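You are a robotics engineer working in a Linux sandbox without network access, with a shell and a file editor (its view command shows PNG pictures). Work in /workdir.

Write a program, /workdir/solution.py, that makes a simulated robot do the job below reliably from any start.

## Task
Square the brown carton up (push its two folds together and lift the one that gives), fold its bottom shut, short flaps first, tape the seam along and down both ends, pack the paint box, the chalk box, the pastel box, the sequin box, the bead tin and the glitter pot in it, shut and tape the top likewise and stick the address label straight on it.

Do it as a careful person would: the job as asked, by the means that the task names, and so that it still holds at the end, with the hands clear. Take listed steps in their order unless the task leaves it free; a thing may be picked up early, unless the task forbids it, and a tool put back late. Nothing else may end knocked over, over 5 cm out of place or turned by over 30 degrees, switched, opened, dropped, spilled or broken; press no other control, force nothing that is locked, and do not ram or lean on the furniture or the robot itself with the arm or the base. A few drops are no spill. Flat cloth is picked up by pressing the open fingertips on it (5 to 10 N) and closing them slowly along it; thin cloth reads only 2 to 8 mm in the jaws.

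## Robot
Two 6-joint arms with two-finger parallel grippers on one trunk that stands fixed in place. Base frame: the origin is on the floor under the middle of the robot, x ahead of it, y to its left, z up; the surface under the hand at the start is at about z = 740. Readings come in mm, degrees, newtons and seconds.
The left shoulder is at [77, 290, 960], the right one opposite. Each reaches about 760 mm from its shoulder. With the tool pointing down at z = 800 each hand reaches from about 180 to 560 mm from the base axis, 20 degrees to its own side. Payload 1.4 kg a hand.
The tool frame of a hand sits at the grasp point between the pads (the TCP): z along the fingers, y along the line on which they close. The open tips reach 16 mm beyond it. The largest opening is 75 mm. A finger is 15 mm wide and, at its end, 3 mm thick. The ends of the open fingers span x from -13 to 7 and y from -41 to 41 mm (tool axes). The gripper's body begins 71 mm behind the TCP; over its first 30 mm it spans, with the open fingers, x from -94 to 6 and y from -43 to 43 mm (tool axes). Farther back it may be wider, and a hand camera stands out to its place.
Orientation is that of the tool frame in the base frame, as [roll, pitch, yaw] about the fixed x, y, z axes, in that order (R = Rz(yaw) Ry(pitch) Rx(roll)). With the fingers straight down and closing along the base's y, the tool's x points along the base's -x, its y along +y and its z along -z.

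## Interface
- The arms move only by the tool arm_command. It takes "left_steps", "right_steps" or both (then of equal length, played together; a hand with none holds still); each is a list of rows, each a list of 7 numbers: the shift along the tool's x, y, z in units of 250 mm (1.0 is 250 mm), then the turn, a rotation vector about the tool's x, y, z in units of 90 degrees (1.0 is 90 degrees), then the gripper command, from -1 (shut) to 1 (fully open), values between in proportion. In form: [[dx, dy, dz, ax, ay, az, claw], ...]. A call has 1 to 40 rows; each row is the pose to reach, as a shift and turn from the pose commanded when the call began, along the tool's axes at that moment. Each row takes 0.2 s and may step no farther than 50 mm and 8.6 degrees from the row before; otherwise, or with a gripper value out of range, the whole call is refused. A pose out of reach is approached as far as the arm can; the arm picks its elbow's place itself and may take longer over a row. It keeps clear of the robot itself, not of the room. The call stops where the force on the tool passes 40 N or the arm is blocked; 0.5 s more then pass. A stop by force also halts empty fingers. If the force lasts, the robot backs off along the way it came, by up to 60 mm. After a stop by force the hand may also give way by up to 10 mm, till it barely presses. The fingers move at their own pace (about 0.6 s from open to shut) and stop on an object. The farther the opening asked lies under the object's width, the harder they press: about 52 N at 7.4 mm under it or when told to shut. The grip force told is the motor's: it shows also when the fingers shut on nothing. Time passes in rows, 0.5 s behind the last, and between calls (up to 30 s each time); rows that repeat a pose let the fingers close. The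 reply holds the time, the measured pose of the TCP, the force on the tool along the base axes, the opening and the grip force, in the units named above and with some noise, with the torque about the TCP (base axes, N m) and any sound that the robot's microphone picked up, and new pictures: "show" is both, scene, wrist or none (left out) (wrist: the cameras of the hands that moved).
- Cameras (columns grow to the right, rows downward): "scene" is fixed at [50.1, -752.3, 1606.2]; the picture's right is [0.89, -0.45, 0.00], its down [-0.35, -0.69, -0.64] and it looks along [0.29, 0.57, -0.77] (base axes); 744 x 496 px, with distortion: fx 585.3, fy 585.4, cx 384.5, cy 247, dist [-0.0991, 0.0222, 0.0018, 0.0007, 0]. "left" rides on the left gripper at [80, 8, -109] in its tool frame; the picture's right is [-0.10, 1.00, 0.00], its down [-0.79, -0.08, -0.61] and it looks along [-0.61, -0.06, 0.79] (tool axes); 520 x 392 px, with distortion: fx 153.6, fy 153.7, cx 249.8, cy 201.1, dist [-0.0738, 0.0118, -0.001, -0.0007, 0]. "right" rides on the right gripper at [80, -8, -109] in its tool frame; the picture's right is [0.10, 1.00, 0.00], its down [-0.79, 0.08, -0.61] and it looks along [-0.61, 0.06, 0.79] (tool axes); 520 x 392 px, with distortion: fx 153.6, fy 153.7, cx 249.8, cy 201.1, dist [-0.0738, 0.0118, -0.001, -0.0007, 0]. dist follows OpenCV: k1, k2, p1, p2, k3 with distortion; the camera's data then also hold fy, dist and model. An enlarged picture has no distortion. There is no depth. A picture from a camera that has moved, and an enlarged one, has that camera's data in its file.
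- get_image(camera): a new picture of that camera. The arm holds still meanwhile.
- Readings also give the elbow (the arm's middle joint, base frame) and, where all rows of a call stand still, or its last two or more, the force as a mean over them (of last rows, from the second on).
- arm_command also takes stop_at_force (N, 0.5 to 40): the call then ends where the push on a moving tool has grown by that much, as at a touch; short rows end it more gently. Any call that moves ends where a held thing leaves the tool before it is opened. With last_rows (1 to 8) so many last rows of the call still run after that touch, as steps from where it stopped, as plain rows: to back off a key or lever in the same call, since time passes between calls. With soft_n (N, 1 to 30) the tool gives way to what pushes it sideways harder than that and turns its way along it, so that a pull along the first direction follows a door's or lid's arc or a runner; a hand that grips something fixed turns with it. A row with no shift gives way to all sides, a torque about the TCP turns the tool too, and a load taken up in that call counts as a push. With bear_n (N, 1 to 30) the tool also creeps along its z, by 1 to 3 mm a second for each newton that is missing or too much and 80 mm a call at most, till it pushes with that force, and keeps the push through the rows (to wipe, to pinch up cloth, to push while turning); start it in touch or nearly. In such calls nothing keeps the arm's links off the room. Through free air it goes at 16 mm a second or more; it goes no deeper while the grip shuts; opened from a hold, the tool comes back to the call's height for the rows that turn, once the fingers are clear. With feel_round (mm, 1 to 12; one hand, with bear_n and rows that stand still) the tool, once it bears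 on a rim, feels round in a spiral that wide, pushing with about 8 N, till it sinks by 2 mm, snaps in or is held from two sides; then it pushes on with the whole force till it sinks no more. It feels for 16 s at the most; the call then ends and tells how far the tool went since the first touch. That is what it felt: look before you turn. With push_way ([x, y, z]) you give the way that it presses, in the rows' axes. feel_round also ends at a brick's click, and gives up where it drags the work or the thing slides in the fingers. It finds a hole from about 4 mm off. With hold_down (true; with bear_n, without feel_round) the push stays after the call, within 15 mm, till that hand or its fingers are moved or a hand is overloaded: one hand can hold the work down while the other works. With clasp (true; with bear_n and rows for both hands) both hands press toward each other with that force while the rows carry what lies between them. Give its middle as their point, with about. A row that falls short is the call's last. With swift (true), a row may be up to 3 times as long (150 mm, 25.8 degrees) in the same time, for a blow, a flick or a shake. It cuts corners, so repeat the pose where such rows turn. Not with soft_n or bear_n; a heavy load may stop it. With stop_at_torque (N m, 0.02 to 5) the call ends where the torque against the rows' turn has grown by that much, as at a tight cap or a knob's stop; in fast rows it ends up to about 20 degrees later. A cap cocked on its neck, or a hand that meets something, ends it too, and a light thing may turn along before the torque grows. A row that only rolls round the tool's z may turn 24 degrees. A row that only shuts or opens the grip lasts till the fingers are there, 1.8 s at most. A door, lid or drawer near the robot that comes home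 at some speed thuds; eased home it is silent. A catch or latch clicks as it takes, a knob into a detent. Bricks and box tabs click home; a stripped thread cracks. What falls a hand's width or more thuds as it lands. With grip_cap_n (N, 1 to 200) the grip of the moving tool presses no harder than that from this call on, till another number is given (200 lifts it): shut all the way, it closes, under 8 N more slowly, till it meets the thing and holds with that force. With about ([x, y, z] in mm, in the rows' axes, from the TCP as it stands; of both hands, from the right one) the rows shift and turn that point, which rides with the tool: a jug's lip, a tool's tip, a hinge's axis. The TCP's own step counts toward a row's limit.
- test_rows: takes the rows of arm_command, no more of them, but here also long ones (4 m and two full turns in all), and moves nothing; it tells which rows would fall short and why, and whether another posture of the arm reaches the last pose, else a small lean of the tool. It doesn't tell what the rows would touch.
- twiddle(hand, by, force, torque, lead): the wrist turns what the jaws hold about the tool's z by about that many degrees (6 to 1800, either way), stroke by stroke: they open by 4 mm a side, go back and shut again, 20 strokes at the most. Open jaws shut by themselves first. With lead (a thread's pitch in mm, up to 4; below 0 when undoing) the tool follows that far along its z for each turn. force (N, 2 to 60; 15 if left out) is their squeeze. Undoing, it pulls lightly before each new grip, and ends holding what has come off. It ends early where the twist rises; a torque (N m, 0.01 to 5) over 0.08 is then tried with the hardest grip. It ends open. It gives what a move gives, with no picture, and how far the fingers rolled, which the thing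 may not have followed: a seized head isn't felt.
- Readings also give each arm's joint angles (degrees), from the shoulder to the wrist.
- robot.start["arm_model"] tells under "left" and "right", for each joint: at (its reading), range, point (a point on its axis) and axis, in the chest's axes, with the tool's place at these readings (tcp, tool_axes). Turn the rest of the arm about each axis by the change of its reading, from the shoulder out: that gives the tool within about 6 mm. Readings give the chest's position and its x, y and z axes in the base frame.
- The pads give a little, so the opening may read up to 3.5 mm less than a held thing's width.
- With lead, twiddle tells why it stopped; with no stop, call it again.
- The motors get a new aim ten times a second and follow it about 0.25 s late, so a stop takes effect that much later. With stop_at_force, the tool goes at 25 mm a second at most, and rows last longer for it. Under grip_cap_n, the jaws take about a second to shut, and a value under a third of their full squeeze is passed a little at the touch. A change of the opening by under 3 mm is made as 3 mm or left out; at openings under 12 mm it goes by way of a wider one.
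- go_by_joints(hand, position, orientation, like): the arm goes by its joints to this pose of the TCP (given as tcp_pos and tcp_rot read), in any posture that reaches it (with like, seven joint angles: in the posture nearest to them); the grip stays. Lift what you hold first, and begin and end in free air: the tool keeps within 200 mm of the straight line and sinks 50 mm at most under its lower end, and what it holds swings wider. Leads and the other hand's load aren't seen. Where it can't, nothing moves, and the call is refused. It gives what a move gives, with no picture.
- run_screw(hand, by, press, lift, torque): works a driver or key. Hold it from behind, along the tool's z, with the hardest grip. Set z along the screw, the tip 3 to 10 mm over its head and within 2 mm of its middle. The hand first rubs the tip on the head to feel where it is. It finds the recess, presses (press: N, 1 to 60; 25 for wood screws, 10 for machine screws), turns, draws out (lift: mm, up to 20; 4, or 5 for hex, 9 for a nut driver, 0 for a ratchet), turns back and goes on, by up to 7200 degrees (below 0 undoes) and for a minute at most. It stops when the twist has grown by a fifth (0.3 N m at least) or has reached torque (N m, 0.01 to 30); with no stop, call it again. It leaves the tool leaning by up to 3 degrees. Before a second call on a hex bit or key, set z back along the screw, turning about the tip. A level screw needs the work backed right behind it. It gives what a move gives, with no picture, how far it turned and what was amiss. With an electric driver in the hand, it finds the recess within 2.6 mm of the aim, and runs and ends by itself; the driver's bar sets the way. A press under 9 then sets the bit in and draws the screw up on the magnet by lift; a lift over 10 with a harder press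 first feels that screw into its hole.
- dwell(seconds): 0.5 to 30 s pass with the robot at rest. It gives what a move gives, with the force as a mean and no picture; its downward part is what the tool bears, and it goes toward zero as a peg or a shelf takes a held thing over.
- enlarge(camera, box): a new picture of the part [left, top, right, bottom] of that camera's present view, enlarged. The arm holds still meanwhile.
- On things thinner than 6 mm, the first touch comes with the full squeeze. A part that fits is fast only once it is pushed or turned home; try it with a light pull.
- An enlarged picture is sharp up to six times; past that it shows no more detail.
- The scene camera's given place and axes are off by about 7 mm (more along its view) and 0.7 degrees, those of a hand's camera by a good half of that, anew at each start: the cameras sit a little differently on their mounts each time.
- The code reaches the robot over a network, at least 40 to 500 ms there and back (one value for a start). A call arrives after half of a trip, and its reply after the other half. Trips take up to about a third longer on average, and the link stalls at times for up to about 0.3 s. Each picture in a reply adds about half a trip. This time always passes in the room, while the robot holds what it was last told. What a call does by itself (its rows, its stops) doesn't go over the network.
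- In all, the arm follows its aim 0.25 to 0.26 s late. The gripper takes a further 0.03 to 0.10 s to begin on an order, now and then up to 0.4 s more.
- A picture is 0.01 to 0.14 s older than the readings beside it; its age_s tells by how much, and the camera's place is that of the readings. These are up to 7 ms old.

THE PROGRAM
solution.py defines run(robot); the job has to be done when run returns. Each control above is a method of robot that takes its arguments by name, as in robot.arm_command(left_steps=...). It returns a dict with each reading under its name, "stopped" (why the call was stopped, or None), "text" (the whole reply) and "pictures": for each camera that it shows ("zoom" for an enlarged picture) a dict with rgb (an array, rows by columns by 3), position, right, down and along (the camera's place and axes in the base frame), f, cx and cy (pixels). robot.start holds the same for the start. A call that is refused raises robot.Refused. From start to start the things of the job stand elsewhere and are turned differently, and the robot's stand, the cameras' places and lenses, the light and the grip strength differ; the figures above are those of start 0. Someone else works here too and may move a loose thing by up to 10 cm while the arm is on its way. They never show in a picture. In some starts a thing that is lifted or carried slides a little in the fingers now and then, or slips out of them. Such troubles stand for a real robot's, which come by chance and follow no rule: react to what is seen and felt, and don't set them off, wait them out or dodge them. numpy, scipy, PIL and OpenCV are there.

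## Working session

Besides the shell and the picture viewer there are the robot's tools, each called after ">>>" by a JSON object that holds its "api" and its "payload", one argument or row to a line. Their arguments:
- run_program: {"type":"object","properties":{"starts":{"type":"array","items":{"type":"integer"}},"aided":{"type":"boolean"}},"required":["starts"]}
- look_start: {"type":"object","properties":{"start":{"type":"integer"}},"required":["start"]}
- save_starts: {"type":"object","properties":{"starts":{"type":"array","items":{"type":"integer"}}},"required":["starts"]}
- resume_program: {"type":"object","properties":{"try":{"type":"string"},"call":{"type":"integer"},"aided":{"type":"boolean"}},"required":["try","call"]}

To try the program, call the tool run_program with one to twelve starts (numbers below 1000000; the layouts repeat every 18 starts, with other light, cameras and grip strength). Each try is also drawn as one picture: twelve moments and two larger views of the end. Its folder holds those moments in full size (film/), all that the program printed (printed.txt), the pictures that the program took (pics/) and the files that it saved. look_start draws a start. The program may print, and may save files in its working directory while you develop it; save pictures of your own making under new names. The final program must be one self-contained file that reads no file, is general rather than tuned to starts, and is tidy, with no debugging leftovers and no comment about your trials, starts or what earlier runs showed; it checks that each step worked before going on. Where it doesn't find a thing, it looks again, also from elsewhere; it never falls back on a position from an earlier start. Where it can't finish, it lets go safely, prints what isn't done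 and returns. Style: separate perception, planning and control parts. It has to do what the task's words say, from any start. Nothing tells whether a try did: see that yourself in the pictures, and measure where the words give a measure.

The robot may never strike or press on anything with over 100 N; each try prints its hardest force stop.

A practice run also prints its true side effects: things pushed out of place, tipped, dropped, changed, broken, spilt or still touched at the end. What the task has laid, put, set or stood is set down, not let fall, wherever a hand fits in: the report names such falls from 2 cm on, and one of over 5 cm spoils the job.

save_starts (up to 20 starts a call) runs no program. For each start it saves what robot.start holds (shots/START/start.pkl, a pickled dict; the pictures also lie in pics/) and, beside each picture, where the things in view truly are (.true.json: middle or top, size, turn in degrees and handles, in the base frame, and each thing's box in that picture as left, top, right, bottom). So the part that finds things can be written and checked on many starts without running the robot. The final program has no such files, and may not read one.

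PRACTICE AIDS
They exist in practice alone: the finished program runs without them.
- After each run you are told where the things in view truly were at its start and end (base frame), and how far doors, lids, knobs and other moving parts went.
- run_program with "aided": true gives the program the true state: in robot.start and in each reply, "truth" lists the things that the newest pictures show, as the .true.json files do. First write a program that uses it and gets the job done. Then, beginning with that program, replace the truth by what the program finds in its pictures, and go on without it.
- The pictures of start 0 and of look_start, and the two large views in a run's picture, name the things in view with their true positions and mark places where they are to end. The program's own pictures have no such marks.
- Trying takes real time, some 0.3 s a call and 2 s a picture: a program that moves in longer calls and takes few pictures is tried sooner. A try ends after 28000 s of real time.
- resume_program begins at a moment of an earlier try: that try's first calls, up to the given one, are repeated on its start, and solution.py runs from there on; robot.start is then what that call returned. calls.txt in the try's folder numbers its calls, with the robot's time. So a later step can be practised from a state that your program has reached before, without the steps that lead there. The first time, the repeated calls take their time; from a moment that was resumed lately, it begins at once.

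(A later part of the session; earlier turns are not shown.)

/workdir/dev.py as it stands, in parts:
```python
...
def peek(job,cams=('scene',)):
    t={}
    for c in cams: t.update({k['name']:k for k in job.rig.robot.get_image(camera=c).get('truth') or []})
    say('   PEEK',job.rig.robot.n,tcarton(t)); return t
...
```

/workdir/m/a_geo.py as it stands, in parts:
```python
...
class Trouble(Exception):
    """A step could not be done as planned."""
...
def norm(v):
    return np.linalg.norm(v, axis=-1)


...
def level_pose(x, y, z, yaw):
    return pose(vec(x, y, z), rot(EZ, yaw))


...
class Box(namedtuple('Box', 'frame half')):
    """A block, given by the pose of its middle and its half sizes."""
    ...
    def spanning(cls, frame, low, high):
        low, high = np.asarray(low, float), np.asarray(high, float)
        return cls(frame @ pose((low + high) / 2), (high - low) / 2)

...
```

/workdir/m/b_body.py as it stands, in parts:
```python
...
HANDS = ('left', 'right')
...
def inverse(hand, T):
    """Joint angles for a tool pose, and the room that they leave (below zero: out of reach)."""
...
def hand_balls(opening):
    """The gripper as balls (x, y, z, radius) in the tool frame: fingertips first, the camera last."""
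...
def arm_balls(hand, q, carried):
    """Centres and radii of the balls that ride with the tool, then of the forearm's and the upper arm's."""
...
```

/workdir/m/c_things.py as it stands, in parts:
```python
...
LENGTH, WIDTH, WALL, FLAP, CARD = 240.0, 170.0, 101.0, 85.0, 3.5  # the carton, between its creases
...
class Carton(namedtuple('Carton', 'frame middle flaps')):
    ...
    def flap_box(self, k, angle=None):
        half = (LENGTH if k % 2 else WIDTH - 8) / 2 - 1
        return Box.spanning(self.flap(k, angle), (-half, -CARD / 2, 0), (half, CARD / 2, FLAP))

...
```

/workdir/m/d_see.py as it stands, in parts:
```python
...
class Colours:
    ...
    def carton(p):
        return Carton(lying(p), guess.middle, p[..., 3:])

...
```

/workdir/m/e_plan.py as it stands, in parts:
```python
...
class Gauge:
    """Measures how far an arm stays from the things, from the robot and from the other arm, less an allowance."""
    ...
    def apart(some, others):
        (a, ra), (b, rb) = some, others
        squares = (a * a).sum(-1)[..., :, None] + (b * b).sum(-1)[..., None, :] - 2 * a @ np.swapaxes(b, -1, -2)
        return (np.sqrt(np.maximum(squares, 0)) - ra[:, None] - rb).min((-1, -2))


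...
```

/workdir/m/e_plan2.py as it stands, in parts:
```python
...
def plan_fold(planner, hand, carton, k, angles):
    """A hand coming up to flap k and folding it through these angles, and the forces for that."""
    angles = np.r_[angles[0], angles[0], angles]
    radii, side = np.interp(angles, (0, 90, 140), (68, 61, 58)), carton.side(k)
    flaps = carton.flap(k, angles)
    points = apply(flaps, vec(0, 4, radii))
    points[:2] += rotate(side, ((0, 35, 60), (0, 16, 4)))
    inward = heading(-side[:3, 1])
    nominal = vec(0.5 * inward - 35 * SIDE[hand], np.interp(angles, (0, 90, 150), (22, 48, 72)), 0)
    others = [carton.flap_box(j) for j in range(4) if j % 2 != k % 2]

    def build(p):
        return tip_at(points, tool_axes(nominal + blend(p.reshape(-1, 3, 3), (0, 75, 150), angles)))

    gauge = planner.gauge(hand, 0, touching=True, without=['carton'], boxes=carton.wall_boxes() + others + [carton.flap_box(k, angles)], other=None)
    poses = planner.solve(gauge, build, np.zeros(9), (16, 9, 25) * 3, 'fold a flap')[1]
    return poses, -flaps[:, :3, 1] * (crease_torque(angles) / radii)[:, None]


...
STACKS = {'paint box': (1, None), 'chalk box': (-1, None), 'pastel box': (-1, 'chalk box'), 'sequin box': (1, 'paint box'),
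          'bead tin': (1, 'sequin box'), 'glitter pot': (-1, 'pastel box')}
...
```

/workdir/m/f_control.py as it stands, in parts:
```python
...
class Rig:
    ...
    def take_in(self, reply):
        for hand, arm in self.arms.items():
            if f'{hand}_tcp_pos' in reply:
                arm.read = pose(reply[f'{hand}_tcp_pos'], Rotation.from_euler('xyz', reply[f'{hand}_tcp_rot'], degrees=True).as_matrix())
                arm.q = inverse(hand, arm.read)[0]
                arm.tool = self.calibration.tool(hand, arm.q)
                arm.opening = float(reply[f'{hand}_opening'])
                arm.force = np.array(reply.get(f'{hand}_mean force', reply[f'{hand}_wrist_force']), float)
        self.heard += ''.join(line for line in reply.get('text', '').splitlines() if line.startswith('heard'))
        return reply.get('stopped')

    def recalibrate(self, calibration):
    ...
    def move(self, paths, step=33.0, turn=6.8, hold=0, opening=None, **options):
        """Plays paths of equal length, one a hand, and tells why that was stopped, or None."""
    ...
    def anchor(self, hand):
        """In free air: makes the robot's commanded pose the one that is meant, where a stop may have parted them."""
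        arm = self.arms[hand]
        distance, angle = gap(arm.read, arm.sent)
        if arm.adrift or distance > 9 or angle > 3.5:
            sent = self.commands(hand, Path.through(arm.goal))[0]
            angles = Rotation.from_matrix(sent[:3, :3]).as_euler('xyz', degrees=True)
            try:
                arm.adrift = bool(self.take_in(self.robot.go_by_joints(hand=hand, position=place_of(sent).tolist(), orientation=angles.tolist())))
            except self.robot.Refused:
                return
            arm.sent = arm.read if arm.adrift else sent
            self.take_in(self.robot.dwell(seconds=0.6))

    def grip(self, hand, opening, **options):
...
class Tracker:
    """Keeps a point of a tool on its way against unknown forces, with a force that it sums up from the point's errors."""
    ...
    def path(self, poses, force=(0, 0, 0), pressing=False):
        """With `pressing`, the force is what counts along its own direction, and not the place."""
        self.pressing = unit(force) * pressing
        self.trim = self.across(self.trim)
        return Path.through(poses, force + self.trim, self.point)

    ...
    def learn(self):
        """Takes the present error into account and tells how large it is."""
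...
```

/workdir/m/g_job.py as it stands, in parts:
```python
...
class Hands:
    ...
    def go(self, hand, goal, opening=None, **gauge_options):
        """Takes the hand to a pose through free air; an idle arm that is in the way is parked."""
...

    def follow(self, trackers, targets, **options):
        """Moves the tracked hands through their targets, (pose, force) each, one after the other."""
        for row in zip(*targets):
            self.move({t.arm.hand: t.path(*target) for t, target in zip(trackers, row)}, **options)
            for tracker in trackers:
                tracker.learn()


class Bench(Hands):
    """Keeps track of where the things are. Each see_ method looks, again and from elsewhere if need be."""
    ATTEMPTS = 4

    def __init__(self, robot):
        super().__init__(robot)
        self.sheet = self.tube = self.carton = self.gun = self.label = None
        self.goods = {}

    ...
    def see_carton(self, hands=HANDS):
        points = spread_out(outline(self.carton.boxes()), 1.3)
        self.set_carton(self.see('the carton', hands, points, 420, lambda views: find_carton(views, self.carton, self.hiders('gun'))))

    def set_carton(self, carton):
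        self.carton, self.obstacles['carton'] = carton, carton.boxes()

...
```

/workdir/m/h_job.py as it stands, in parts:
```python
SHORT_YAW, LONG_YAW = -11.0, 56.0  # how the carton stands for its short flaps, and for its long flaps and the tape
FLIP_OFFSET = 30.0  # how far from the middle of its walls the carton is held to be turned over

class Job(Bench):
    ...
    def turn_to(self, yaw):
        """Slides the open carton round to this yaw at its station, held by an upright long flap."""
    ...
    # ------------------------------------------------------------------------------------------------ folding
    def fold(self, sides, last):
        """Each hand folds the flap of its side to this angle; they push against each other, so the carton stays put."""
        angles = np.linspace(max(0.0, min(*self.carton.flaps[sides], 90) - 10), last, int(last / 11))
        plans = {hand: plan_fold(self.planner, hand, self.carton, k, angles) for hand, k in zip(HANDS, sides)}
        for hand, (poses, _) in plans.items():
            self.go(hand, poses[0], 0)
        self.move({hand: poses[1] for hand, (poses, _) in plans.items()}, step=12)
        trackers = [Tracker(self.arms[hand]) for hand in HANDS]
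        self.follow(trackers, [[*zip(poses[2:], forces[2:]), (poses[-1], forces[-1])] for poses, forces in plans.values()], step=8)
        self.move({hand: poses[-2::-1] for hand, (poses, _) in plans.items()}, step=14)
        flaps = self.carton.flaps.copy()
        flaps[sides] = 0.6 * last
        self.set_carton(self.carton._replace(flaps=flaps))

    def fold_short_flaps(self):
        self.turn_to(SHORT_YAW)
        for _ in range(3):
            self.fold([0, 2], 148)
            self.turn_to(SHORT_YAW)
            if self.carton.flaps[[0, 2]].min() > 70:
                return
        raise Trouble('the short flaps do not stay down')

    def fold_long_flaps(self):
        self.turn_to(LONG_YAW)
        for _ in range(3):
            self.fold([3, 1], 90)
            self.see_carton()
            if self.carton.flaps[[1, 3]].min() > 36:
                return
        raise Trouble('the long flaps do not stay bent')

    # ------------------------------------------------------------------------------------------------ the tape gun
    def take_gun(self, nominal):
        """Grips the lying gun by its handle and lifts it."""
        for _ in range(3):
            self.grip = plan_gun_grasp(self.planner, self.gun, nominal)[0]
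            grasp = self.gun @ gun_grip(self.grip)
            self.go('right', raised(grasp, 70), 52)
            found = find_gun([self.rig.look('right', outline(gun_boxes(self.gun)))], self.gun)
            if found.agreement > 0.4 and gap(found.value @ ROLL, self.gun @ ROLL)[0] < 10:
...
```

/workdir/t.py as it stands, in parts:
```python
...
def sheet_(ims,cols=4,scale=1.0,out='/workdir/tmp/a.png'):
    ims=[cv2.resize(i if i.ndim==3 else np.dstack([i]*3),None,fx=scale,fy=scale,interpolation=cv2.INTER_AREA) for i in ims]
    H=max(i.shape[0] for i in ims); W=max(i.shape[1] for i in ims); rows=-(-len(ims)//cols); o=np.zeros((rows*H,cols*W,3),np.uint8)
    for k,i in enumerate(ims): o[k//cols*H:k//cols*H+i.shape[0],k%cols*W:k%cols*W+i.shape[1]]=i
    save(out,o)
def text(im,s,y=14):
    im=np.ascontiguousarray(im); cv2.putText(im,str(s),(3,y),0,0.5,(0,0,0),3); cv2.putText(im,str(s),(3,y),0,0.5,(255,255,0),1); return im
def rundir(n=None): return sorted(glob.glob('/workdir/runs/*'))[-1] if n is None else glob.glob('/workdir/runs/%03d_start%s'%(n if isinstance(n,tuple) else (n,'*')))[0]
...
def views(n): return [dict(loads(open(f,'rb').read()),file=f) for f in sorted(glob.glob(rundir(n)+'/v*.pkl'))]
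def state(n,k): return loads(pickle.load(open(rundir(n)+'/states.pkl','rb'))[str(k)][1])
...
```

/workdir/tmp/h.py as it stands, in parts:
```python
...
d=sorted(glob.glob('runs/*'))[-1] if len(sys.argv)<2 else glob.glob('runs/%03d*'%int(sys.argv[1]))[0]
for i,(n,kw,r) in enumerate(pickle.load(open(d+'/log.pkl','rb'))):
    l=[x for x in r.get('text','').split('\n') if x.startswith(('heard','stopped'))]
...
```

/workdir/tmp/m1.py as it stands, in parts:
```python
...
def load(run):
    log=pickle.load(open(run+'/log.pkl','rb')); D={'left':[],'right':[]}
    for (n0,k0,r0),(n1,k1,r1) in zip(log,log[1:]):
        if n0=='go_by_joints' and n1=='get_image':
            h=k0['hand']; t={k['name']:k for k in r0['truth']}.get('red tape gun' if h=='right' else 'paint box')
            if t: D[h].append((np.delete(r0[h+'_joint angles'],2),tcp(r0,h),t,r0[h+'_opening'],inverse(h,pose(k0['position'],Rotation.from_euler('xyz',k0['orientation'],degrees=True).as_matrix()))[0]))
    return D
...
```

>>> {"api": "resume_program", "payload": {
  "try": "054_start4",
  "call": 121,
  "aided": true
}}

```text
start 4: the program ran to its end; ended at 579 s after 85 calls; force stops 0; side effects: none; picture: runs/056_start4/film.png
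truly, at the start (base frame, mm): brown carton middle [441.0, -61.0, 742.0], turned -110.0 degrees; paint box middle [465.0, 187.0, 754.0], turned 158.0 degrees; brown carton inside top [400.0, -45.0, 828.0], turned -110.0 degrees; chalk box middle [345.0, 187.0, 751.0], turned -102.0 degrees; pastel box middle [447.0, 299.0, 750.0], turned -51.0 degrees; sequin box middle [589.0, 113.0, 752.0], turned 129.0 degrees; bead tin middle [569.0, 216.0, 752.0], turned -116.0 degrees; glitter pot middle [677.0, 190.0, 756.0], turned 167.0 degrees; address label middle [681.0, -525.0, 815.0], turned -95.0 degrees; wooden gift tray middle [350.0, 480.0, 755.0], turned -90.0 degrees; round tape measure middle [394.0, 658.0, 752.0], turned 90.0 degrees; brown carton back bottom flap middle [294.0, -187.0, 752.0], turned to 0.0 degrees (shut 90.0, open 0.0); ribbon roll middle [220.0, 658.0, 753.0], turned 90.0 degrees; needle case middle [451.0, 658.0, 763.0], turned 90.0 degrees; brown carton right bottom flap middle [285.0, -221.0, 745.0], turned to -0.0 degrees (shut 90.0, open 0.0); brown carton back wall middle [382.0, -220.0, 752.0], turned to 178.0 degrees (shut 90.0, open 0.0)
truly, at the end (base frame, mm): brown carton middle [311.0, -31.0, 876.0], turned -102.0 degrees; brown carton inside top [396.0, -49.0, 921.0], turned -102.0 degrees; chalk box middle [345.0, 187.0, 751.0], turned -102.0 degrees; pastel box middle [447.0, 299.0, 750.0], turned -51.0 degrees; address label middle [681.0, -525.0, 815.0], turned -95.0 degrees; brown carton right bottom flap middle [379.0, -124.0, 922.0], turned to 92.2 degrees (shut 90.0, open 0.0); brown carton left bottom flap middle [413.0, 30.0, 922.0], turned to 92.2 degrees (shut 90.0, open 0.0); brown carton front bottom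 flap middle [311.0, -31.0, 970.0], turned to 0.0 degrees (shut 90.0, open 0.0); brown carton right wall middle [371.0, -166.0, 876.0], turned to 91.1 degrees (shut 90.0, open 0.0); brown carton left wall middle [421.0, 72.0, 876.0], turned to 91.1 degrees (shut 90.0, open 0.0); brown carton back bottom flap middle [481.0, -63.0, 970.0], turned to 0.0 degrees (shut 90.0, open 0.0); brown carton back wall middle [482.0, -63.0, 876.0], turned to 88.9 degrees (shut 90.0, open 0.0); brown carton right top flap middle [371.0, -166.0, 787.0], turned to -0.0 degrees (shut 90.0, open 0.0); brown carton left top flap middle [421.0, 72.0, 787.0], turned to -0.0 degrees (shut 90.0, open 0.0); brown carton front top flap middle [311.0, -31.0, 783.0], turned to 0.5 degrees (shut 90.0, open 0.0); brown carton back top flap middle [481.0, -63.0, 783.0], turned to 0.5 degrees (shut 90.0, open 0.0)
truly, parts that move: brown carton back bottom flap turns from 90 (shut) to 0 (open) degrees: 0 at the start, 0 to 0 on the way, 0 at the end; brown carton right bottom flap turns from 90 (shut) to 0 (open) degrees: -0 at the start, -0 to 151 on the way, 92.2 at the end; brown carton back wall turns from 90 (shut) to 0 (open) degrees: 178 at the start, 87.8 to 178 on the way, 88.9 at the end; brown carton front bottom flap turns from 90 (shut) to 0 (open) degrees: 0 at the start, 0 to 0 on the way, 0 at the end; brown carton left bottom flap turns from 90 (shut) to 0 (open) degrees: -0 at the start, -0 to 151 on the way, 92.2 at the end; brown carton left wall turns from 90 (shut) to 0 (open) degrees: 92.2 at the start, 91.1 to 92.2 on the way, 91.1 at the end; brown carton right wall turns from 90 (shut) to 0 (open) degrees: 92.2 at the start, 91.1 to 92.2 on the way, 91.1 at the end; brown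 carton right top flap turns from 90 (shut) to 0 (open) degrees: -0 at the start, -0 to -0 on the way, -0 at the end
```

```bash
cd /workdir && N=120 ./L | grep -v "^ File\|^ *~\|Traceback" | sed 's/front.*tilt 90//'
```

```text
runs/056_start4
held 105 0.5
 PEEK 127  mid [395.5 -47 876 ] yaw -12.1 bb:0 fb:0 ft:1 lb:111 lt:-0 lw:92 rb:113 rt:-0
 PEEK 129  mid [395.5 -47 876 ] yaw -12.1 bb:0 fb:0 ft:1 lb:111 lt:-0 lw:92 rb:113 rt:-0
 PEEK 132  mid [396.5 -47 876 ] yaw -12.1 bb:0 bt:0 fb:0 ft:1 lb:62 lt:-0 lw:92 rb:63 rt:-0
 PEEK 135  mid [396.5 -47 876 ] yaw -12.1 bb:0 bt:0 fb:0 ft:1 lb:62 lt:-0 lw:92 rb:63 rt:-0
held 105 10
 PEEK 141  mid [396.5 -47 876 ] yaw -12.1 bb:0 fb:0 ft:1 lb:113 lt:-0 lw:92 rb:115 rt:-0
 PEEK 143  mid [396.5 -47 876 ] yaw -12.1 bb:0 fb:0 ft:1 lb:114 lt:-0 lw:92 rb:115 rt:-0
 PEEK 146  mid [396.5 -47 876 ] yaw -12.1 bb:0 bt:0 fb:0 ft:0 lb:68 lt:-0 lw:92 rb:69 rt:-0
 PEEK 149  mid [396.5 -47 876 ] yaw -12.1 bb:0 bt:0 fb:0 ft:0 lb:68 lt:-0 lw:92 rb:69 rt:-0
held 105 30
 PEEK 155  mid [396.5 -47 876 ] yaw -12.1 bb:0 fb:0 ft:1 lb:115 lt:-0 lw:92 rb:117 rt:-0
 PEEK 157  mid [396.5 -47 876 ] yaw -12.1 bb:0 fb:0 ft:0 lb:115 lt:-0 lw:92 rb:117 rt:-0
 PEEK 160  mid [396.5 -47 876 ] yaw -12.1 bb:0 bt:0 fb:0 ft:0 lb:70 lt:-0 lw:92 rb:70 rt:-0
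 PEEK 163  mid [396.5 -47 876 ] yaw -12.1 bb:0 bt:0 fb:0 ft:0 lb:70 lt:-0 lw:92 rb:70 rt:-0
held 105 60
 PEEK 169  mid [396.5 -47 876 ] yaw -12.1 bb:0 fb:0 ft:0 lb:115 lt:-0 lw:92 rb:116 rt:-0
 PEEK 172  mid [396.5 -47 876 ] yaw -12.1 bb:0 fb:0 ft:0 lb:115 lt:-0 lw:92 rb:116 rt:-0
 PEEK 175  mid [396.5 -47 876 ] yaw -12.1 bb:0 bt:0 fb:0 ft:0 lb:70 lt:-0 lw:92 rb:70 rt:-0
 PEEK 178  mid [396.5 -47 876 ] yaw -12.1 bb:0 bt:0 fb:0 ft:0 lb:70 lt:-0 lw:92 rb:70 rt:-0
held 120 30
 PEEK 184  mid [396.5 -47 876 ] yaw -12.1 bb:0 fb:0 ft:0 lb:133 lt:-0 lw:91 rb:133 rt:-0
 PEEK 186  mid [396.5 -47 876 ] yaw -12.1 bb:0 fb:0 ft:0 lb:133 lt:-0 lw:91 rb:133 rt:-0
 PEEK 189  mid [396.5 -47 876 ] yaw -12.1 bb:0 bt:0 fb:0 ft:0 lb:81 lt:-0 lw:91 rb:81 rt:-0
 PEEK 192  mid [396.5 -47 876 ] yaw -12.1 bb:0 bt:0 fb:0 ft:0 lb:81 lt:-0 lw:91 rb:81 rt:-0
held 135 30
 PEEK 198  mid [396.5 -47 876 ] yaw -12.1 bb:0 fb:0 ft:1 lb:151 lt:-0 lw:91 rb:151 rt:-0
 PEEK 200  mid [396 -47 876] yaw -11.9 bb:0 fb:0 ft:0 lb:151 lt:-0 lw:91 rb:151 rt:-0
 PEEK 203  mid [396 -47 876] yaw -11.9 bb:0 bt:0 fb:0 ft:0 lb:92 lt:-0 lw:91 rb:92 rt:-0
 PEEK 206  mid [396 -47 876] yaw -11.9 bb:0 bt:0 fb:0 ft:0 lb:92 lt:-0 lw:91 rb:92 rt:-0
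== end call 206 t 578 real 250 views 0
```

```bash
cd /workdir
python3 - <<'P'
p='m/h_job.py'; s=open(p).read()
a=s.index("    def fold(self, sides, last):"); b=s.index("    # ------------------------------------------------------------------------------------------------ the tape gun")
s=s[:a]+'''    def fold(self, sides, last):
        """Each hand folds the flap of its side to this angle and holds it till the crease has set; tells whether both got there.

        The hands push against each other, so the carton stays put.
        """
        angles = np.linspace(max(0.0, min(*self.carton.flaps[sides], 90) - 10), last, int(last / 11))
        plans = {hand: plan_fold(self.planner, hand, self.carton, k, angles) for hand, k in zip(HANDS, sides)}
        for hand, (poses, _) in plans.items():
            self.go(hand, poses[0], 0)
        self.move({hand: poses[1] for hand, (poses, _) in plans.items()}, step=12)
        trackers = [Tracker(self.arms[hand]) for hand in HANDS]
        targets = [[*zip(poses[2:], forces[2:]), (poses[-1], forces[-1])] for poses, forces in plans.values()]
        reached = self.follow(trackers, targets, 24, step=8)
        folded = reached == len(targets[0])
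        if folded:
            peek(self, HANDS)
            self.rig.wait(CREASE_SETS)
        self.move({hand: poses[:reached + 2][::-1] for hand, (poses, _) in plans.items()}, step=14)
        flaps = self.carton.flaps.copy()
        flaps[sides] = 0.6 * last * folded
        self.set_carton(self.carton._replace(flaps=flaps))
        return folded

    def fold_short_flaps(self):
        for _ in range(3):
            self.turn_to(SHORT_YAW)
            if self.fold([0, 2], 152):
                self.see_carton()
                if self.carton.flaps[[0, 2]].min() > 70:
                    return
        raise Trouble('the short flaps do not stay down')

    def fold_long_flaps(self):
        for _ in range(3):
            self.turn_to(LONG_YAW)
            if self.fold([3, 1], 90):
                self.see_carton()
                if self.carton.flaps[[1, 3]].min() > 36:
                    return
        raise Trouble('the long flaps do not stay bent')

'''+s[b:]
s=s.replace("FLIP_OFFSET = 30.0","CREASE_SETS = 20.0  # seconds for which a fold is held\nFLIP_OFFSET = 30.0")
open(p,'w').write(s)
p='m/g_job.py'; s=open(p).read()
a=s.index("    def follow(self"); b=s.index("class Bench")
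s=s[:a]+'''    def follow(self, trackers, targets, tolerance, **options):
        """Moves the tracked hands through their targets, (pose, force) each, while they keep up; tells how many they reached."""
        for reached, row in enumerate(zip(*targets)):
            self.move({t.arm.hand: t.path(*target) for t, target in zip(trackers, row)}, **options)
            if max([tracker.learn() for tracker in trackers]) > tolerance:
                return reached
        return len(targets[0])


'''+s[b:]
open(p,'w').write(s)
p='m/f_control.py'; s=open(p).read()
s=s.replace("""            self.take_in(self.robot.dwell(seconds=0.6))
""","""            self.wait(0.6)

    def wait(self, seconds):
        self.take_in(self.robot.dwell(seconds=seconds))
""")
open(p,'w').write(s)
P
R=54:4 U=6 VB=1 ./mk
```

```text
resume 054_start4 121
21:17:46
```

>>> {"api": "resume_program", "payload": {
  "try": "054_start4",
  "call": 121,
  "aided": true
}}

```text
start 4: the program ran to its end; ended at 456 s after 72 calls; force stops 0; side effects: none; picture: runs/057_start4/film.png
truly, at the start (base frame, mm): brown carton middle [441.0, -61.0, 742.0], turned -110.0 degrees; paint box middle [465.0, 187.0, 754.0], turned 158.0 degrees; brown carton inside top [400.0, -45.0, 828.0], turned -110.0 degrees; chalk box middle [345.0, 187.0, 751.0], turned -102.0 degrees; pastel box middle [447.0, 299.0, 750.0], turned -51.0 degrees; sequin box middle [589.0, 113.0, 752.0], turned 129.0 degrees; bead tin middle [569.0, 216.0, 752.0], turned -116.0 degrees; glitter pot middle [677.0, 190.0, 756.0], turned 167.0 degrees; address label middle [681.0, -525.0, 815.0], turned -95.0 degrees; wooden gift tray middle [350.0, 480.0, 755.0], turned -90.0 degrees; round tape measure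 middle [394.0, 658.0, 752.0], turned 90.0 degrees; brown carton back bottom flap middle [294.0, -187.0, 752.0], turned to 0.0 degrees (shut 90.0, open 0.0); ribbon roll middle [220.0, 658.0, 753.0], turned 90.0 degrees; needle case middle [451.0, 658.0, 763.0], turned 90.0 degrees; brown carton right bottom flap middle [285.0, -221.0, 745.0], turned to -0.0 degrees (shut 90.0, open 0.0); brown carton back wall middle [382.0, -220.0, 752.0], turned to 178.0 degrees (shut 90.0, open 0.0)
truly, at the end (base frame, mm): brown carton middle [439.0, 18.0, 876.0], turned 147.0 degrees; brown carton inside top [391.0, -55.0, 921.0], turned 147.0 degrees; chalk box middle [345.0, 187.0, 751.0], turned -102.0 degrees; pastel box middle [447.0, 299.0, 750.0], turned -51.0 degrees; glitter pot middle [677.0, 190.0, 756.0], turned 167.0 degrees; address label middle [681.0, -525.0, 815.0], turned -95.0 degrees; brown carton back bottom flap middle [365.0, -102.0, 955.0], turned to 50.5 degrees (shut 90.0, open 0.0); brown carton right bottom flap middle [327.0, -12.0, 919.0], turned to 95.2 degrees (shut 90.0, open 0.0); brown carton front bottom flap middle [421.0, -10.0, 955.0], turned to 49.7 degrees (shut 90.0, open 0.0); brown carton right wall middle [291.0, 11.0, 876.0], turned to 91.2 degrees (shut 90.0, open 0.0); brown carton back wall middle [347.0, -130.0, 876.0], turned to 88.8 degrees (shut 90.0, open 0.0); brown carton left bottom flap middle [458.0, -100.0, 919.0], turned to 95.5 degrees (shut 90.0, open 0.0); brown carton right top flap middle [291.0, 11.0, 787.0], turned to -0.0 degrees (shut 90.0, open 0.0); brown carton left wall middle [495.0, -123.0, 876.0], turned to 91.2 degrees (shut 90.0, open 0.0); brown carton back top flap middle [347.0, -130.0, 783.0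], turned to -0.3 degrees (shut 90.0, open 0.0); brown carton front top flap middle [439.0, 18.0, 783.0], turned to 0.2 degrees (shut 90.0, open 0.0)
truly, parts that move: brown carton back bottom flap turns from 90 (shut) to 0 (open) degrees: 0 at the start, -3.1 to 85.7 on the way, 50.5 at the end; brown carton right bottom flap turns from 90 (shut) to 0 (open) degrees: -0 at the start, -0 to 156.4 on the way, 95.2 at the end; brown carton back wall turns from 90 (shut) to 0 (open) degrees: 178 at the start, 87.8 to 178 on the way, 88.8 at the end; brown carton front bottom flap turns from 90 (shut) to 0 (open) degrees: 0 at the start, -0.7 to 84.5 on the way, 49.7 at the end; brown carton left bottom flap turns from 90 (shut) to 0 (open) degrees: -0 at the start, -0 to 156.5 on the way, 95.5 at the end; brown carton left wall turns from 90 (shut) to 0 (open) degrees: 92.2 at the start, 91.1 to 92.2 on the way, 91.2 at the end; brown carton right wall turns from 90 (shut) to 0 (open) degrees: 92.2 at the start, 90.3 to 92.2 on the way, 91.2 at the end; brown carton right top flap turns from 90 (shut) to 0 (open) degrees: -0 at the start, -0 to -0 on the way, -0 at the end
```

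```bash
cd /workdir && N=200 ./L "mv 142" | grep -v "^ File\|^ *~\|Traceback\| 1[01][0-9][0-9]\] err\|fit" | sed 's/front.*tilt 90//' | head -60
```

```text
runs/057_start4
 mv 142 l [415 47 873] err [1 6 -2] 1d F [1 -4 2] w [1 4 -2] o 0.0
 mv 142 r [374 -140 874] err [-3 -6 -1] 1d F [-1 3 0] w [-1 -4 -1] o 0.0
 PEEK 144  mid [396.5 -46.5 876 ] yaw -12.0 bb:0 fb:0 lb:156 lt:-0 lw:91 rb:156 rt:-0
 ! 146 arm_command left hand out of reach, approached as far as the arm can: row 2 (row 2: the arm would meet the other arm; short by 12.0 mm and 3.0 degrees)
 mv 146 l [415 44 873] err [-14 -65 -179] 62d F [-6 0 -1] w [0 0 0] o 0.0
 mv 146 r [381 -128 875] err [19 74 -177] 57d F [-2 1 0] w [0 0 0] o 0.0
 ! 147 arm_command left hand out of reach, approached as far as the arm can: row 1 (row 1: the arm would meet the other arm; short by 12.0 mm and 6.0 degrees)
 mv 147 l [415 43 873] err [107 -30 -230] 92d F [0 -2 0] w [0 0 0] o 0.0
 ! 151 arm_command right hand out of reach, approached as far as the arm can: row 15 (row 15: the arm would meet the other arm; short by 8.0 mm and 6.0 degrees)
 mv 151 r [328 -63 873] err [20 84 -228] 58d F [2 1 -1] w [0 0 0] o 0.0
 SEE 158 carton [348.1 -47.3 -62.2] [91 1 92 -3] |  mid [353 -44.5 876 ] yaw -62.4 bb:-2 fb:-1 lb:96 lw:91 rb:95 rt:-0
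== 5 fold the long bottom flaps call 158 t 364 real 79
 SEE 162 carton [349.8 -45.6 -61.5] [89 1 99 -5] |  mid [353 -44.5 876 ] yaw -62.4 bb:-2 fb:-1 lb:96 lw:91 rb:95 rt:-0
 mv 164 r [422 -110 987] err [0 -1 -2] 1d F [3 2 2] w [0 0 0] o 43.6
 mv 165 r [422 -110 988] err [1 -1 -2] 1d F [3 1 1] w [0 0 0] o 2.6
 mv 166 r [370 -146 987] err [-7 -3 -2] 2d F [-2 -3 0] w [0 0 0] o 2.6
 mv 167 r [372 -146 988] err [-5 -3 -2] 1d F [-1 -2 -1] w [0 0 0] o 43.9
 SEE 173 carton [392.7 -56.9 57.6] [103 1 90 -4] |  mid [394 -54.5 876 ] yaw -123.1 bb:-1 bt:-1 fb:-1 lb:96 lt:-0 lw:91 rb:95 
 mv 176 l [449 33 996] err [0 1 -4] 1d F [2 1 2] w [0 0 0] o 0.0
 mv 177 l [443 19 994] err [2 1 -2] 0d F [3 1 -0] w [0 0 0] o 0.0
 mv 177 r [344 -132 997] err [-1 -0 1] 0d F [-1 -1 -0] w [0 0 0] o 0.0
 mv 178 l [434 7 993] err [2 2 -2] 0d F [-5 4 -1] w [-2 -3 -1] o 0.0
 mv 178 r [353 -120 992] err [-0 -1 -2] 0d F [-6 -4 -3] w [2 3 -1] o 0.0
 mv 179 l [433 -0 987] err [8 6 -2] 1d F [10 4 2] w [-2 -3 -1] o 0.0
 mv 179 r [358 -110 985] err [-3 -2 -4] 1d F [-6 -5 -0] w [2 3 -2] o 0.0
 mv 180 l [423 -13 980] err [5 4 -1] 1d F [3 4 3] w [-3 -4 -2] o 0.0
 mv 180 r [364 -99 978] err [-3 -2 -3] 1d F [-5 -6 1] w [2 3 -3] o 0.0
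 mv 181 l [417 -22 973] err [4 3 2] 1d F [1 4 4] w [-3 -4 -3] o 0.0
 mv 181 r [370 -90 970] err [-3 -1 -1] 1d F [0 -4 6] w [2 3 -4] o 0.0
 mv 182 l [411 -31 961] err [2 1 2] 1d F [5 4 4] w [-2 -3 -4] o 0.0
 mv 182 r [374 -83 958] err [-2 -1 -1] 0d F [-4 -4 3] w [2 3 -5] o 0.0
 mv 183 l [407 -37 946] err [0 -2 1] 1d F [1 2 6] w [-2 -3 -5] o 0.0
 mv 183 r [378 -78 945] err [-2 0 -1] 1d F [-2 -3 6] w [2 2 -6] o 0.0
 mv 184 l [405 -39 933] err [-0 -2 1] 1d F [1 3 5] w [-1 -2 -6] o 0.0
 mv 184 r [379 -77 933] err [-1 0 1] 1d F [-2 -2 5] w [1 1 -6] o 0.0
 mv 185 l [405 -38 933] err [-0 -2 1] 1d F [1 4 4] w [-1 -1 -6] o 0.0
 mv 185 r [379 -77 933] err [-1 0 1] 1d F [-3 -2 5] w [2 1 -6] o 0.0
 PEEK 187  mid [393 -56.5 876 ] yaw -123.1 bb:85 bt:-0 fb:84 ft:-0 lb:96 lt:-0 lw:91 rb:95 rt:-0
 SEE 193 carton [392.3 -56.1 56.7] [102 65 90 55] |  mid [393 -56 876] yaw -123.3 bb:50 bt:-0 fb:50 ft:0 lb:96 lt:-0 lw:91 rb:
== end call 193 t 456 real 169 views 12
```

```bash
cd /workdir && cat > tmp/f1.py <<'E'
from t import *
job,_,_=state(54,4)
log=pickle.load(open(rundir(57)+'/log.pkl','rb'))
for n,name,kw,r in log:
    if n in(146,151): print(r['stopped'],r['text'][:330].replace('\n',' | '))
c=job.carton._replace(frame=level_pose(395.9,-46.3,740,-11.6))
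angles=np.linspace(0,152,13)
P={h:plan_fold(job.planner,h,c,k,angles)[0] for h,k in zip(HANDS,(0,2))}
B={h:arm_balls(h,inverse(h,P[h])[0],hand_balls(0)) for h in HANDS}
print(Gauge.apart(B['left'],B['right']))
(a,ra),(b,rb)=B['left'],B['right']
for w in(-1,-2,-3):
    d=norm(a[w][:,None]-b[w][None])-ra[:,None]-rb; i,j=np.unravel_index(d.argmin(),d.shape); print(i,j,len(ra),a[w][i],b[w][j])
for h in HANDS: print(P[h][-2,:3,2].round(2)*100,P[h][-2,:3,0]*100)
E
./py tmp/f1.py
```

```text
None t: 339.9 | left_tcp_pos: [415.8, 39.3, 895.0] | left_tcp_rot: [176.8, 9.0, 78.4] | left_wrist_force: [-5.7, 0.4, -0.8] | left_ft_torque: [-0.01, -0.09, 0.04] | left_opening: 0.0 | left_grasp_force: 40.2 | left_joint angles: [38.8, 37.6, 0.0, 73.0, 62.4, 83.5, -62.1] | left_elbow: [201.1, 187.0, 1169.1] | left hand out of reach, approached as far 
None t: 347.8 | left_tcp_pos: [304.2, 77.0, 1128.4] | left_tcp_rot: [-152.5, 24.7, 174.5] | left_wrist_force: [0.1, -0.8, 0.0] | left_ft_torque: [-0.03, -0.01, 0.0] | left_opening: 0.0 | left_grasp_force: 40.7 | left_joint angles: [32.2, -2.6, 0.0, 78.3, 70.6, 75.7, 24.8] | left_elbow: [66.9, 296.1, 1223.9] | right_tcp_pos: [325.2, -50.9, 888.7] | right
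[316.7 278.7 246.7 216.9 189.  164.3 143.4 116.7  93.2  67.1  42.1  23.   10.5   4.1   5.7]
17 16 42 [391.6 -31.9 965.2] [384.7 -58.7 966.1]
17 16 42 [392.2 -33.1 980.1] [385.2 -58.1 981. ]
17 16 42 [393.5 -30.2 996.8] [385.  -61.5 997.6]
[  1. -23. -97.] [ 12.3  96.5 -23.1]
[  6.  23. -97.] [-20.9 -94.8 -24. ]
```

```bash
cd /workdir && python3 - <<'P'
p='m/e_plan2.py'; s=open(p).read()
s=s.replace("""    others = [carton.flap_box(j) for j in range(4) if j % 2 != k % 2]
""","""    middle = -(WIDTH if k % 2 else LENGTH) / 2
    others_half = Box.spanning(side, (-130, middle - 80, 0), (130, middle + 9, 220))
    others = [carton.flap_box(j) for j in range(4) if j % 2 != k % 2] + [others_half]
""")
open(p,'w').write(s)
p='m/f_control.py'; s=open(p).read()
s=s.replace("""        return reply.get('stopped')
""","""        return reply.get('stopped') or ('out of reach' if 'out of reach' in reply.get('text', '') else None)
""")
open(p,'w').write(s)
p='m/h_job.py'; s=open(p).read()
s=s.replace("self.fold([0, 2], 152)","self.fold([0, 2], 149)").replace("            peek(self, HANDS)\n","")
open(p,'w').write(s)
P
./py tmp/f1.py | tail -6; R=57:6 U=7 VB=1 ./mk
```

```text
[316.7 278.7 246.7 216.9 189.1 164.4 143.9 119.4  97.1  76.4  56.3  41.7  33.   29.6  33. ]
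17 16 42 [395.6 -18.4 975.5] [381.8 -71.7 975.5]
17 16 42 [396.  -20.3 988. ] [382.3 -70.1 988.1]
17 16 42 [ 396.9  -18.9 1002.2] [ 382.1  -71.9 1002.3]
[  0. -36. -93.] [  8.9  93.  -35.7]
[  9.  34. -94.] [-19.7 -91.4 -35.4]
resume 057_start4 193
21:21:58
```

>>> {"api": "resume_program", "payload": {
  "try": "057_start4",
  "call": 193,
  "aided": true
}}

```text
start 4: the program ran to its end; ended at 640 s after 94 calls; force stops 0; side effects: none; picture: runs/058_start4/film.png
truly, at the start (base frame, mm): brown carton middle [441.0, -61.0, 742.0], turned -110.0 degrees; paint box middle [465.0, 187.0, 754.0], turned 158.0 degrees; brown carton inside top [400.0, -45.0, 828.0], turned -110.0 degrees; chalk box middle [345.0, 187.0, 751.0], turned -102.0 degrees; pastel box middle [447.0, 299.0, 750.0], turned -51.0 degrees; sequin box middle [589.0, 113.0, 752.0], turned 129.0 degrees; bead tin middle [569.0, 216.0, 752.0], turned -116.0 degrees; glitter pot middle [677.0, 190.0, 756.0], turned 167.0 degrees; address label middle [681.0, -525.0, 815.0], turned -95.0 degrees; wooden gift tray middle [350.0, 480.0, 755.0], turned -90.0 degrees; round tape measure middle [394.0, 658.0, 752.0], turned 90.0 degrees; brown carton back bottom flap middle [294.0, -187.0, 752.0], turned to 0.0 degrees (shut 90.0, open 0.0); ribbon roll middle [220.0, 658.0, 753.0], turned 90.0 degrees; needle case middle [451.0, 658.0, 763.0], turned 90.0 degrees; brown carton right bottom flap middle [285.0, -221.0, 745.0], turned to -0.0 degrees (shut 90.0, open 0.0); brown carton back wall middle [382.0, -220.0, 752.0], turned to 178.0 degrees (shut 90.0, open 0.0)
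truly, at the end (base frame, mm): brown carton middle [437.0, 17.0, 876.0], turned 147.0 degrees; paint box middle [465.0, 187.0, 754.0], turned 158.0 degrees; brown carton inside top [390.0, -56.0, 921.0], turned 147.0 degrees; chalk box middle [345.0, 187.0, 751.0], turned -102.0 degrees; pastel box middle [447.0, 299.0, 750.0], turned -51.0 degrees; sequin box middle [589.0, 113.0, 752.0], turned 129.0 degrees; bead tin middle [569.0, 216.0, 752.0], turned -116.0 degrees; glitter pot middle [677.0, 190.0, 756.0], turned 167.0 degrees; address label middle [681.0, -525.0, 815.0], turned -95.0 degrees; brown carton back bottom flap middle [368.0, -93.0, 927.0], turned to 90.5 degrees (shut 90.0, open 0.0); brown carton right bottom flap middle [325.0, -13.0, 919.0], turned to 95.1 degrees (shut 90.0, open 0.0); brown carton back wall middle [344.0, -130.0, 876.0], turned to 89.3 degrees (shut 90.0, open 0.0); brown carton right wall middle [288.0, 10.0, 876.0], turned to 90.7 degrees (shut 90.0, open 0.0); brown carton front bottom flap middle [413.0, -19.0, 927.0], turned to 90.5 degrees (shut 90.0, open 0.0); brown carton left bottom flap middle [456.0, -100.0, 919.0], turned to 95.7 degrees (shut 90.0, open 0.0); brown carton left wall middle [493.0, -123.0, 876.0], turned to 90.7 degrees (shut 90.0, open 0.0)
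truly, parts that move: brown carton back bottom flap turns from 90 (shut) to 0 (open) degrees: 0 at the start, -3.1 to 90.6 on the way, 90.5 at the end; brown carton right bottom flap turns from 90 (shut) to 0 (open) degrees: -0 at the start, -0 to 156.4 on the way, 95.1 at the end; brown carton back wall turns from 90 (shut) to 0 (open) degrees: 178 at the start, 87.8 to 178 on the way, 89.3 at the end; brown carton front bottom flap turns from 90 (shut) to 0 (open) degrees: 0 at the start, -0.7 to 90.5 on the way, 90.5 at the end; brown carton left bottom flap turns from 90 (shut) to 0 (open) degrees: -0 at the start, -0 to 156.5 on the way, 95.7 at the end; brown carton left wall turns from 90 (shut) to 0 (open) degrees: 92.2 at the start, 90.7 to 92.2 on the way, 90.7 at the end; brown carton right wall turns from 90 (shut) to 0 (open) degrees: 92.2 at the start, 90.3 to 92.2 on the way, 90.7 at the end; brown carton right top flap turns from 90 (shut) to 0 (open) degrees: -0 at the start, -0 to -0 on the way, -0 at the end
```

```bash
cd /workdir && N=200 ./L | grep -v "^ File\|^ *~\|Traceback" | sed 's/front.*tilt 90//' | head -90
```

```text
runs/058_start4
== 6 tape the bottom call 193 t 456 real 0
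 mv 194 r [409 -456 957] err [-1 -0 2] 0d F [1 1 0] w [0 0 0] o 0.0
 fit [480 -450 21] 0.66 0.95
 SEE 195 gun [600.1 -467 20.7] err [3.9 3.2 -2.3]
 mv 196 r [414 -503 825] err [1 -1 2] 0d F [-0 0 1] w [0 0 0] o 52.1
 fit [479 -452 22] 0.43 0.95
 mv 198 r [413 -504 754] err [0 -1 1] 0d F [0 -0 2] w [0 0 0] o 52.1
 mv 199 r [414 -503 754] err [1 0 1] 0d F [0 -1 1] w [0 0 0] o 21.8
 mv 200 r [413 -503 839] err [-1 0 -4] 0d F [1 -1 -6] w [0 0 0] o 21.8
 fit [-203 5 33 180] 0.77 0.84
 mv 202 l [284 47 1085] err [0 1 -0] 0d F [-1 1 -1] w [0 0 0] o 0.0
 fit [394 -54 57 104 94 89 58] 0.78 0.98
 SEE 203 carton [394 -54 56.7] [104 94 89 58] |  bb:50 fb:50 lb:96 rb:95
 mv 204 l [384 -48 1018] err [-1 1 1] 1d F [-0 0 1] w [0 0 0] o 74.9
 mv 205 l [385 -49 970] err [-0 -0 -2] 1d F [1 -1 3] w [0 0 0] o 74.9
 mv 206 l [381 -40 951] err [-5 8 -14] 3d F [2 0 4] w [0 0 -9] o 51.2
 mv 207 l [379 -38 943] err [-6 10 -15] 3d F [-0 -1 6] w [0 0 -10] o 41.9
 mv 208 l [378 -38 934] err [-7 10 -15] 4d F [-1 0 8] w [0 0 -10] o 35.6
 mv 209 l [378 -39 926] err [-8 10 -15] 4d F [-2 2 7] w [0 0 -11] o 31.4
 mv 210 l [378 -39 924] err [-8 10 -8] 3d F [-4 4 9] w [0 0 -11] o 31.4
 mv 211 l [375 -37 920] err [-11 11 -12] 4d F [-1 1 20] w [0 0 -22] o 31.4
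 mv 212 r [549 -145 1149] err [-1 1 -1] 1d F [1 -1 -3] w [0 0 0] o 21.8
 fit [-195 10 25 180] 0.73 0.86
 mv 216 r [541 -145 1057] err [-1 0 -7] 1d F [3 -0 -3] w [0 0 0] o 21.8
 mv 217 r [542 -145 1060] err [1 1 -4] 1d F [1 -0 -4] w [0 -0 1] o 21.8
 ! 218 arm_command heard: rip
 mv 218 r [529 -138 1063] err [-1 -0 -1] 1d F [6 -3 -4] w [-4 2 1] o 21.8
 ! 219 arm_command heard: rip
 mv 219 r [529 -137 1077] err [-1 1 -2] 1d F [3 -2 -6] w [-4 2 1] o 21.8
 ! 220 arm_command heard: rip
 mv 220 r [528 -136 1098] err [-2 1 2] 1d F [3 -3 -5] w [-4 2 1] o 21.8
 ! 221 arm_command heard: rip
 mv 221 r [502 -117 1116] err [-28 21 5] 9d F [-4 -0 -6] w [-4 2 1] o 21.8
 mv 222 r [499 -115 1115] err [-31 23 4] 10d F [0 -1 -1] w [-3 3 -1] o 21.8
 mv 223 r [496 -112 1113] err [-34 26 2] 11d F [-1 0 -1] w [-3 3 -2] o 21.8
 mv 224 r [511 -122 1117] err [-16 14 -11] 7d F [-1 -1 -3] w [-0 2 -5] o 21.8
 mv 225 r [521 -126 1119] err [-5 10 -9] 3d F [-2 1 -2] w [2 2 -6] o 21.8
 mv 226 r [525 -128 1120] err [-2 7 -8] 2d F [-1 0 -0] w [2 2 -6] o 21.8
 ! 227 arm_command heard: rip
 mv 227 r [538 -142 1112] err [26 -16 -19] 6d F [4 0 -2] w [4 0 -6] o 21.8
 mv 228 r [527 -133 1108] err [15 -8 -23] 4d F [1 -0 -4] w [3 1 -6] o 21.8
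 mv 229 r [527 -132 1109] err [15 -6 -22] 3d F [2 0 -4] w [3 2 -6] o 21.8
 mv 230 r [507 -113 1123] err [10 3 -8] 2d F [-2 -1 -5] w [2 3 -6] o 21.8
 mv 231 r [502 -112 1122] err [6 4 -9] 1d F [6 0 1] w [1 2 -6] o 21.8
 mv 232 r [501 -112 1121] err [4 3 -10] 1d F [1 0 -3] w [1 2 -6] o 21.8
 mv 233 r [485 -104 1121] err [3 2 -10] 1d F [2 -1 -0] w [1 2 -6] o 21.8
 ! 234 arm_command heard: rip
 mv 234 l [387 -49 964] err [1 -0 -3] 0d F [-1 1 -2] w [0 0 0] o 31.7
 mv 235 l [409 3 965] err [1 -1 0] 0d F [-2 0 -1] w [0 0 0] o 0.0
 mv 236 l [408 3 936] err [0 -1 -0] 0d F [1 -0 2] w [0 0 0] o 0.0
 mv 237 l [407 10 921] err [-1 6 -9] 3d F [1 -1 20] w [0 0 -22] o 0.0
 mv 238 r [451 -83 1122] err [1 2 -10] 2d F [-2 -2 -3] w [1 2 -6] o 21.8
 mv 239 r [451 -84 1122] err [1 2 -10] 2d F [1 0 0] w [1 2 -6] o 21.8
 ! 240 arm_command heard: rip
 mv 240 r [451 -83 1122] err [1 2 -10] 2d F [0 -1 -1] w [1 2 -6] o 21.8
 mv 241 r [423 -63 1123] err [3 2 -9] 1d F [1 0 0] w [2 2 -6] o 21.8
 mv 242 r [390 -42 1123] err [2 3 -9] 1d F [2 -1 0] w [2 2 -6] o 21.8
 mv 243 r [359 -21 1121] err [1 4 -8] 1d F [1 0 -1] w [2 2 -6] o 21.8
 mv 244 r [328 -1 1117] err [1 4 -8] 1d F [1 1 1] w [2 1 -6] o 21.8
 ! 245 arm_command heard: snap
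 mv 245 r [296 18 1112] err [-1 3 -7] 2d F [-0 -0 -0] w [2 1 -6] o 21.8
 mv 246 r [296 18 1112] err [-1 3 -7] 1d F [0 -0 -1] w [3 1 -6] o 21.8
 mv 247 r [269 37 1106] err [2 2 -7] 1d F [-1 0 -1] w [3 1 -6] o 21.8
 mv 248 r [239 57 1098] err [1 3 -7] 1d F [1 -2 -2] w [3 1 -6] o 21.8
 mv 249 r [218 70 1095] err [2 1 -7] 1d F [1 -2 -2] w [3 1 -6] o 21.8
 mv 250 r [213 67 1089] err [12 -11 -10] 5d F [0 -2 -5] w [5 -0 -3] o 21.8
 mv 251 r [209 76 1092] err [9 -3 -6] 2d F [-0 -2 -4] w [6 2 -3] o 21.8
 mv 252 r [207 78 1092] err [7 -1 -7] 1d F [0 -1 -4] w [6 2 -3] o 21.8
 mv 253 r [214 70 1090] err [17 -10 10] 5d F [0 0 -3] w [7 1 0] o 21.8
 mv 254 r [211 77 1092] err [14 -3 12] 4d F [-0 0 -2] w [8 3 -3] o 21.8
 mv 255 r [211 77 1091] err [14 -3 12] 3d F [0 -1 -0] w [7 2 -4] o 21.8
 ! 256 arm_command heard: rip
 mv 256 r [213 75 1088] err [16 -5 24] 5d F [-2 4 6] w [7 2 -5] o 21.8
 mv 257 r [214 72 1085] err [17 -9 20] 6d F [-1 4 7] w [6 1 -6] o 21.8
 ! 258 arm_command heard: rip
 mv 258 r [215 69 1083] err [18 -12 18] 6d F [-0 -0 4] w [6 0 -6] o 21.8
 mv 259 r [217 67 1078] err [20 -14 29] 8d F [-1 2 8] w [6 0 -6] o 21.8
 mv 260 r [217 67 1077] err [20 -14 28] 8d F [-1 1 8] w [6 0 -6] o 21.8
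 mv 261 r [217 67 1077] err [20 -14 28] 8d F [-0 2 7] w [6 0 -6] o 21.8
 mv 262 r [219 64 1073] err [22 -16 38] 10d F [-0 1 10] w [6 0 -6] o 21.8
 mv 263 r [219 64 1073] err [22 -16 38] 10d F [-0 0 11] w [6 0 -6] o 21.8
 mv 264 r [219 64 1072] err [22 -17 38] 10d F [-0 1 11] w [6 0 -6] o 21.8
 ! 265 arm_command heard: rip
 mv 265 r [196 84 1075] err [16 -8 41] 7d F [2 -2 9] w [2 3 -6] o 22.1
 mv 266 r [194 85 1075] err [13 -7 40] 7d F [2 0 12] w [-1 1 -7] o 22.4
 mv 267 r [192 85 1074] err [12 -7 40] 7d F [2 0 13] w [-2 0 -7] o 22.4
 ! 268 arm_command heard: snap
 mv 268 r [157 92 1035] err [-22 -0 -44] 8d F [0 -1 -4] w [-2 -0 -7] o 21.8
 mv 269 r [169 92 1055] err [-10 -0 -24] 4d F [1 0 -5] w [-1 -0 -2] o 21.8
```

```bash
cd /workdir && N=200 ./L "mv 270" | head -30 | cut -c1-120; cat > tmp/f2.py <<'E'
from t import *
ims=[]
for d in views(58):
    v=d['view']; k=d['truth'].get('red tape gun'); n=d['file'][-7:-4]
    if v.hand=='right' and k: print(n,k)
    im=text(v.rgb.copy(),n)
    ims.append(im)
sheet_(ims,4,0.7)
E
./py tmp/f2.py
```

```text
runs/058_start4
 mv 270 r [175 92 1066] err [-5 -0 -13] 3d F [0 0 -5] w [-1 -0 -1] o 21.8
 mv 271 r [203 76 1167] err [-3 1 -1] 1d F [1 2 -4] w [-0 -0 0] o 21.8
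 mv 272 r [205 74 1168] err [-1 -0 0] 1d F [-1 1 -3] w [-0 -0 1] o 21.8
 mv 273 l [409 4 992] err [1 0 3] 0d F [-5 3 -2] w [0 0 0] o 0.0
 mv 275 r [412 -505 837] err [-1 -2 2] 1d F [-1 1 -4] w [0 0 0] o 21.8
 fit [-205 14 30 180] 0.79 0.85
 mv 279 r [405 -507 782] err [0 -0 1] 1d F [0 0 -3] w [0 0 0] o 21.8
 mv 280 r [396 -507 760] err [-9 -1 -8] 3d F [-0 1 -1] w [0 0 0] o 21.8
 mv 281 r [400 -505 764] err [-4 1 -4] 1d F [-0 1 -0] w [0 0 0] o 51.8
 mv 282 r [403 -507 834] err [-1 -0 -4] 1d F [1 0 -2] w [0 0 0] o 51.8
 mv 283 r [403 -506 835] err [-1 0 -4] 0d F [1 -1 -1] w [0 0 0] o 0.0
 mv 284 l [268 38 1068] err [0 -1 -2] 0d F [1 -1 1] w [0 0 0] o 0.0
 mv 286 r [295 -132 1056] err [2 2 -1] 0d F [-1 1 -1] w [0 0 0] o 0.0
 fit [390 -57 57 90 96 89 97] 0.73 0.98
 SEE 287 carton [389.5 -56.9 57.1] [90 96 89 97] | front [437.0, 17.0, 876.0] yaw 147.0 tilt 90 mid [390.5 -56.5 876 ] y
== end call 287 t 639 real 234 views 8
195 {'name': 'red tape gun', 'centre': [446.0, -473.0, 769.0], 'size': [307.0, 125.0, 58.0], 'yaw': 23.0, 'tilt': 0, 'foot_top_z': [740.0, 798.0], 'handles': [[367.0, -526.0, 769.0]]}
197 {'name': 'red tape gun', 'centre': [446.0, -473.0, 769.0], 'size': [307.0, 125.0, 58.0], 'yaw': 23.0, 'tilt': 0, 'foot_top_z': [740.0, 798.0], 'handles': [[367.0, -526.0, 769.0]]}
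201 {'name': 'red tape gun', 'centre': [445.0, -473.0, 852.0], 'size': [307.0, 125.0, 58.0], 'yaw': 21.0, 'tilt': 1, 'foot_top_z': [822.0, 883.0], 'handles': [[364.0, -523.0, 853.0]]}
215 {'name': 'red tape gun', 'centre': [556.0, -164.0, 1111.0], 'size': [307.0, 125.0, 58.0], 'yaw': -105.0, 'tilt': 85, 'foot_top_z': [954.0, 1269.0], 'handles': [[544.0, -145.0, 1204.0]]}
278 {'name': 'red tape gun', 'centre': [445.0, -476.0, 848.0], 'size': [307.0, 125.0, 58.0], 'yaw': 20.0, 'tilt': 3, 'foot_top_z': [810.0, 886.0], 'handles': [[363.0, -525.0, 853.0]]}
```

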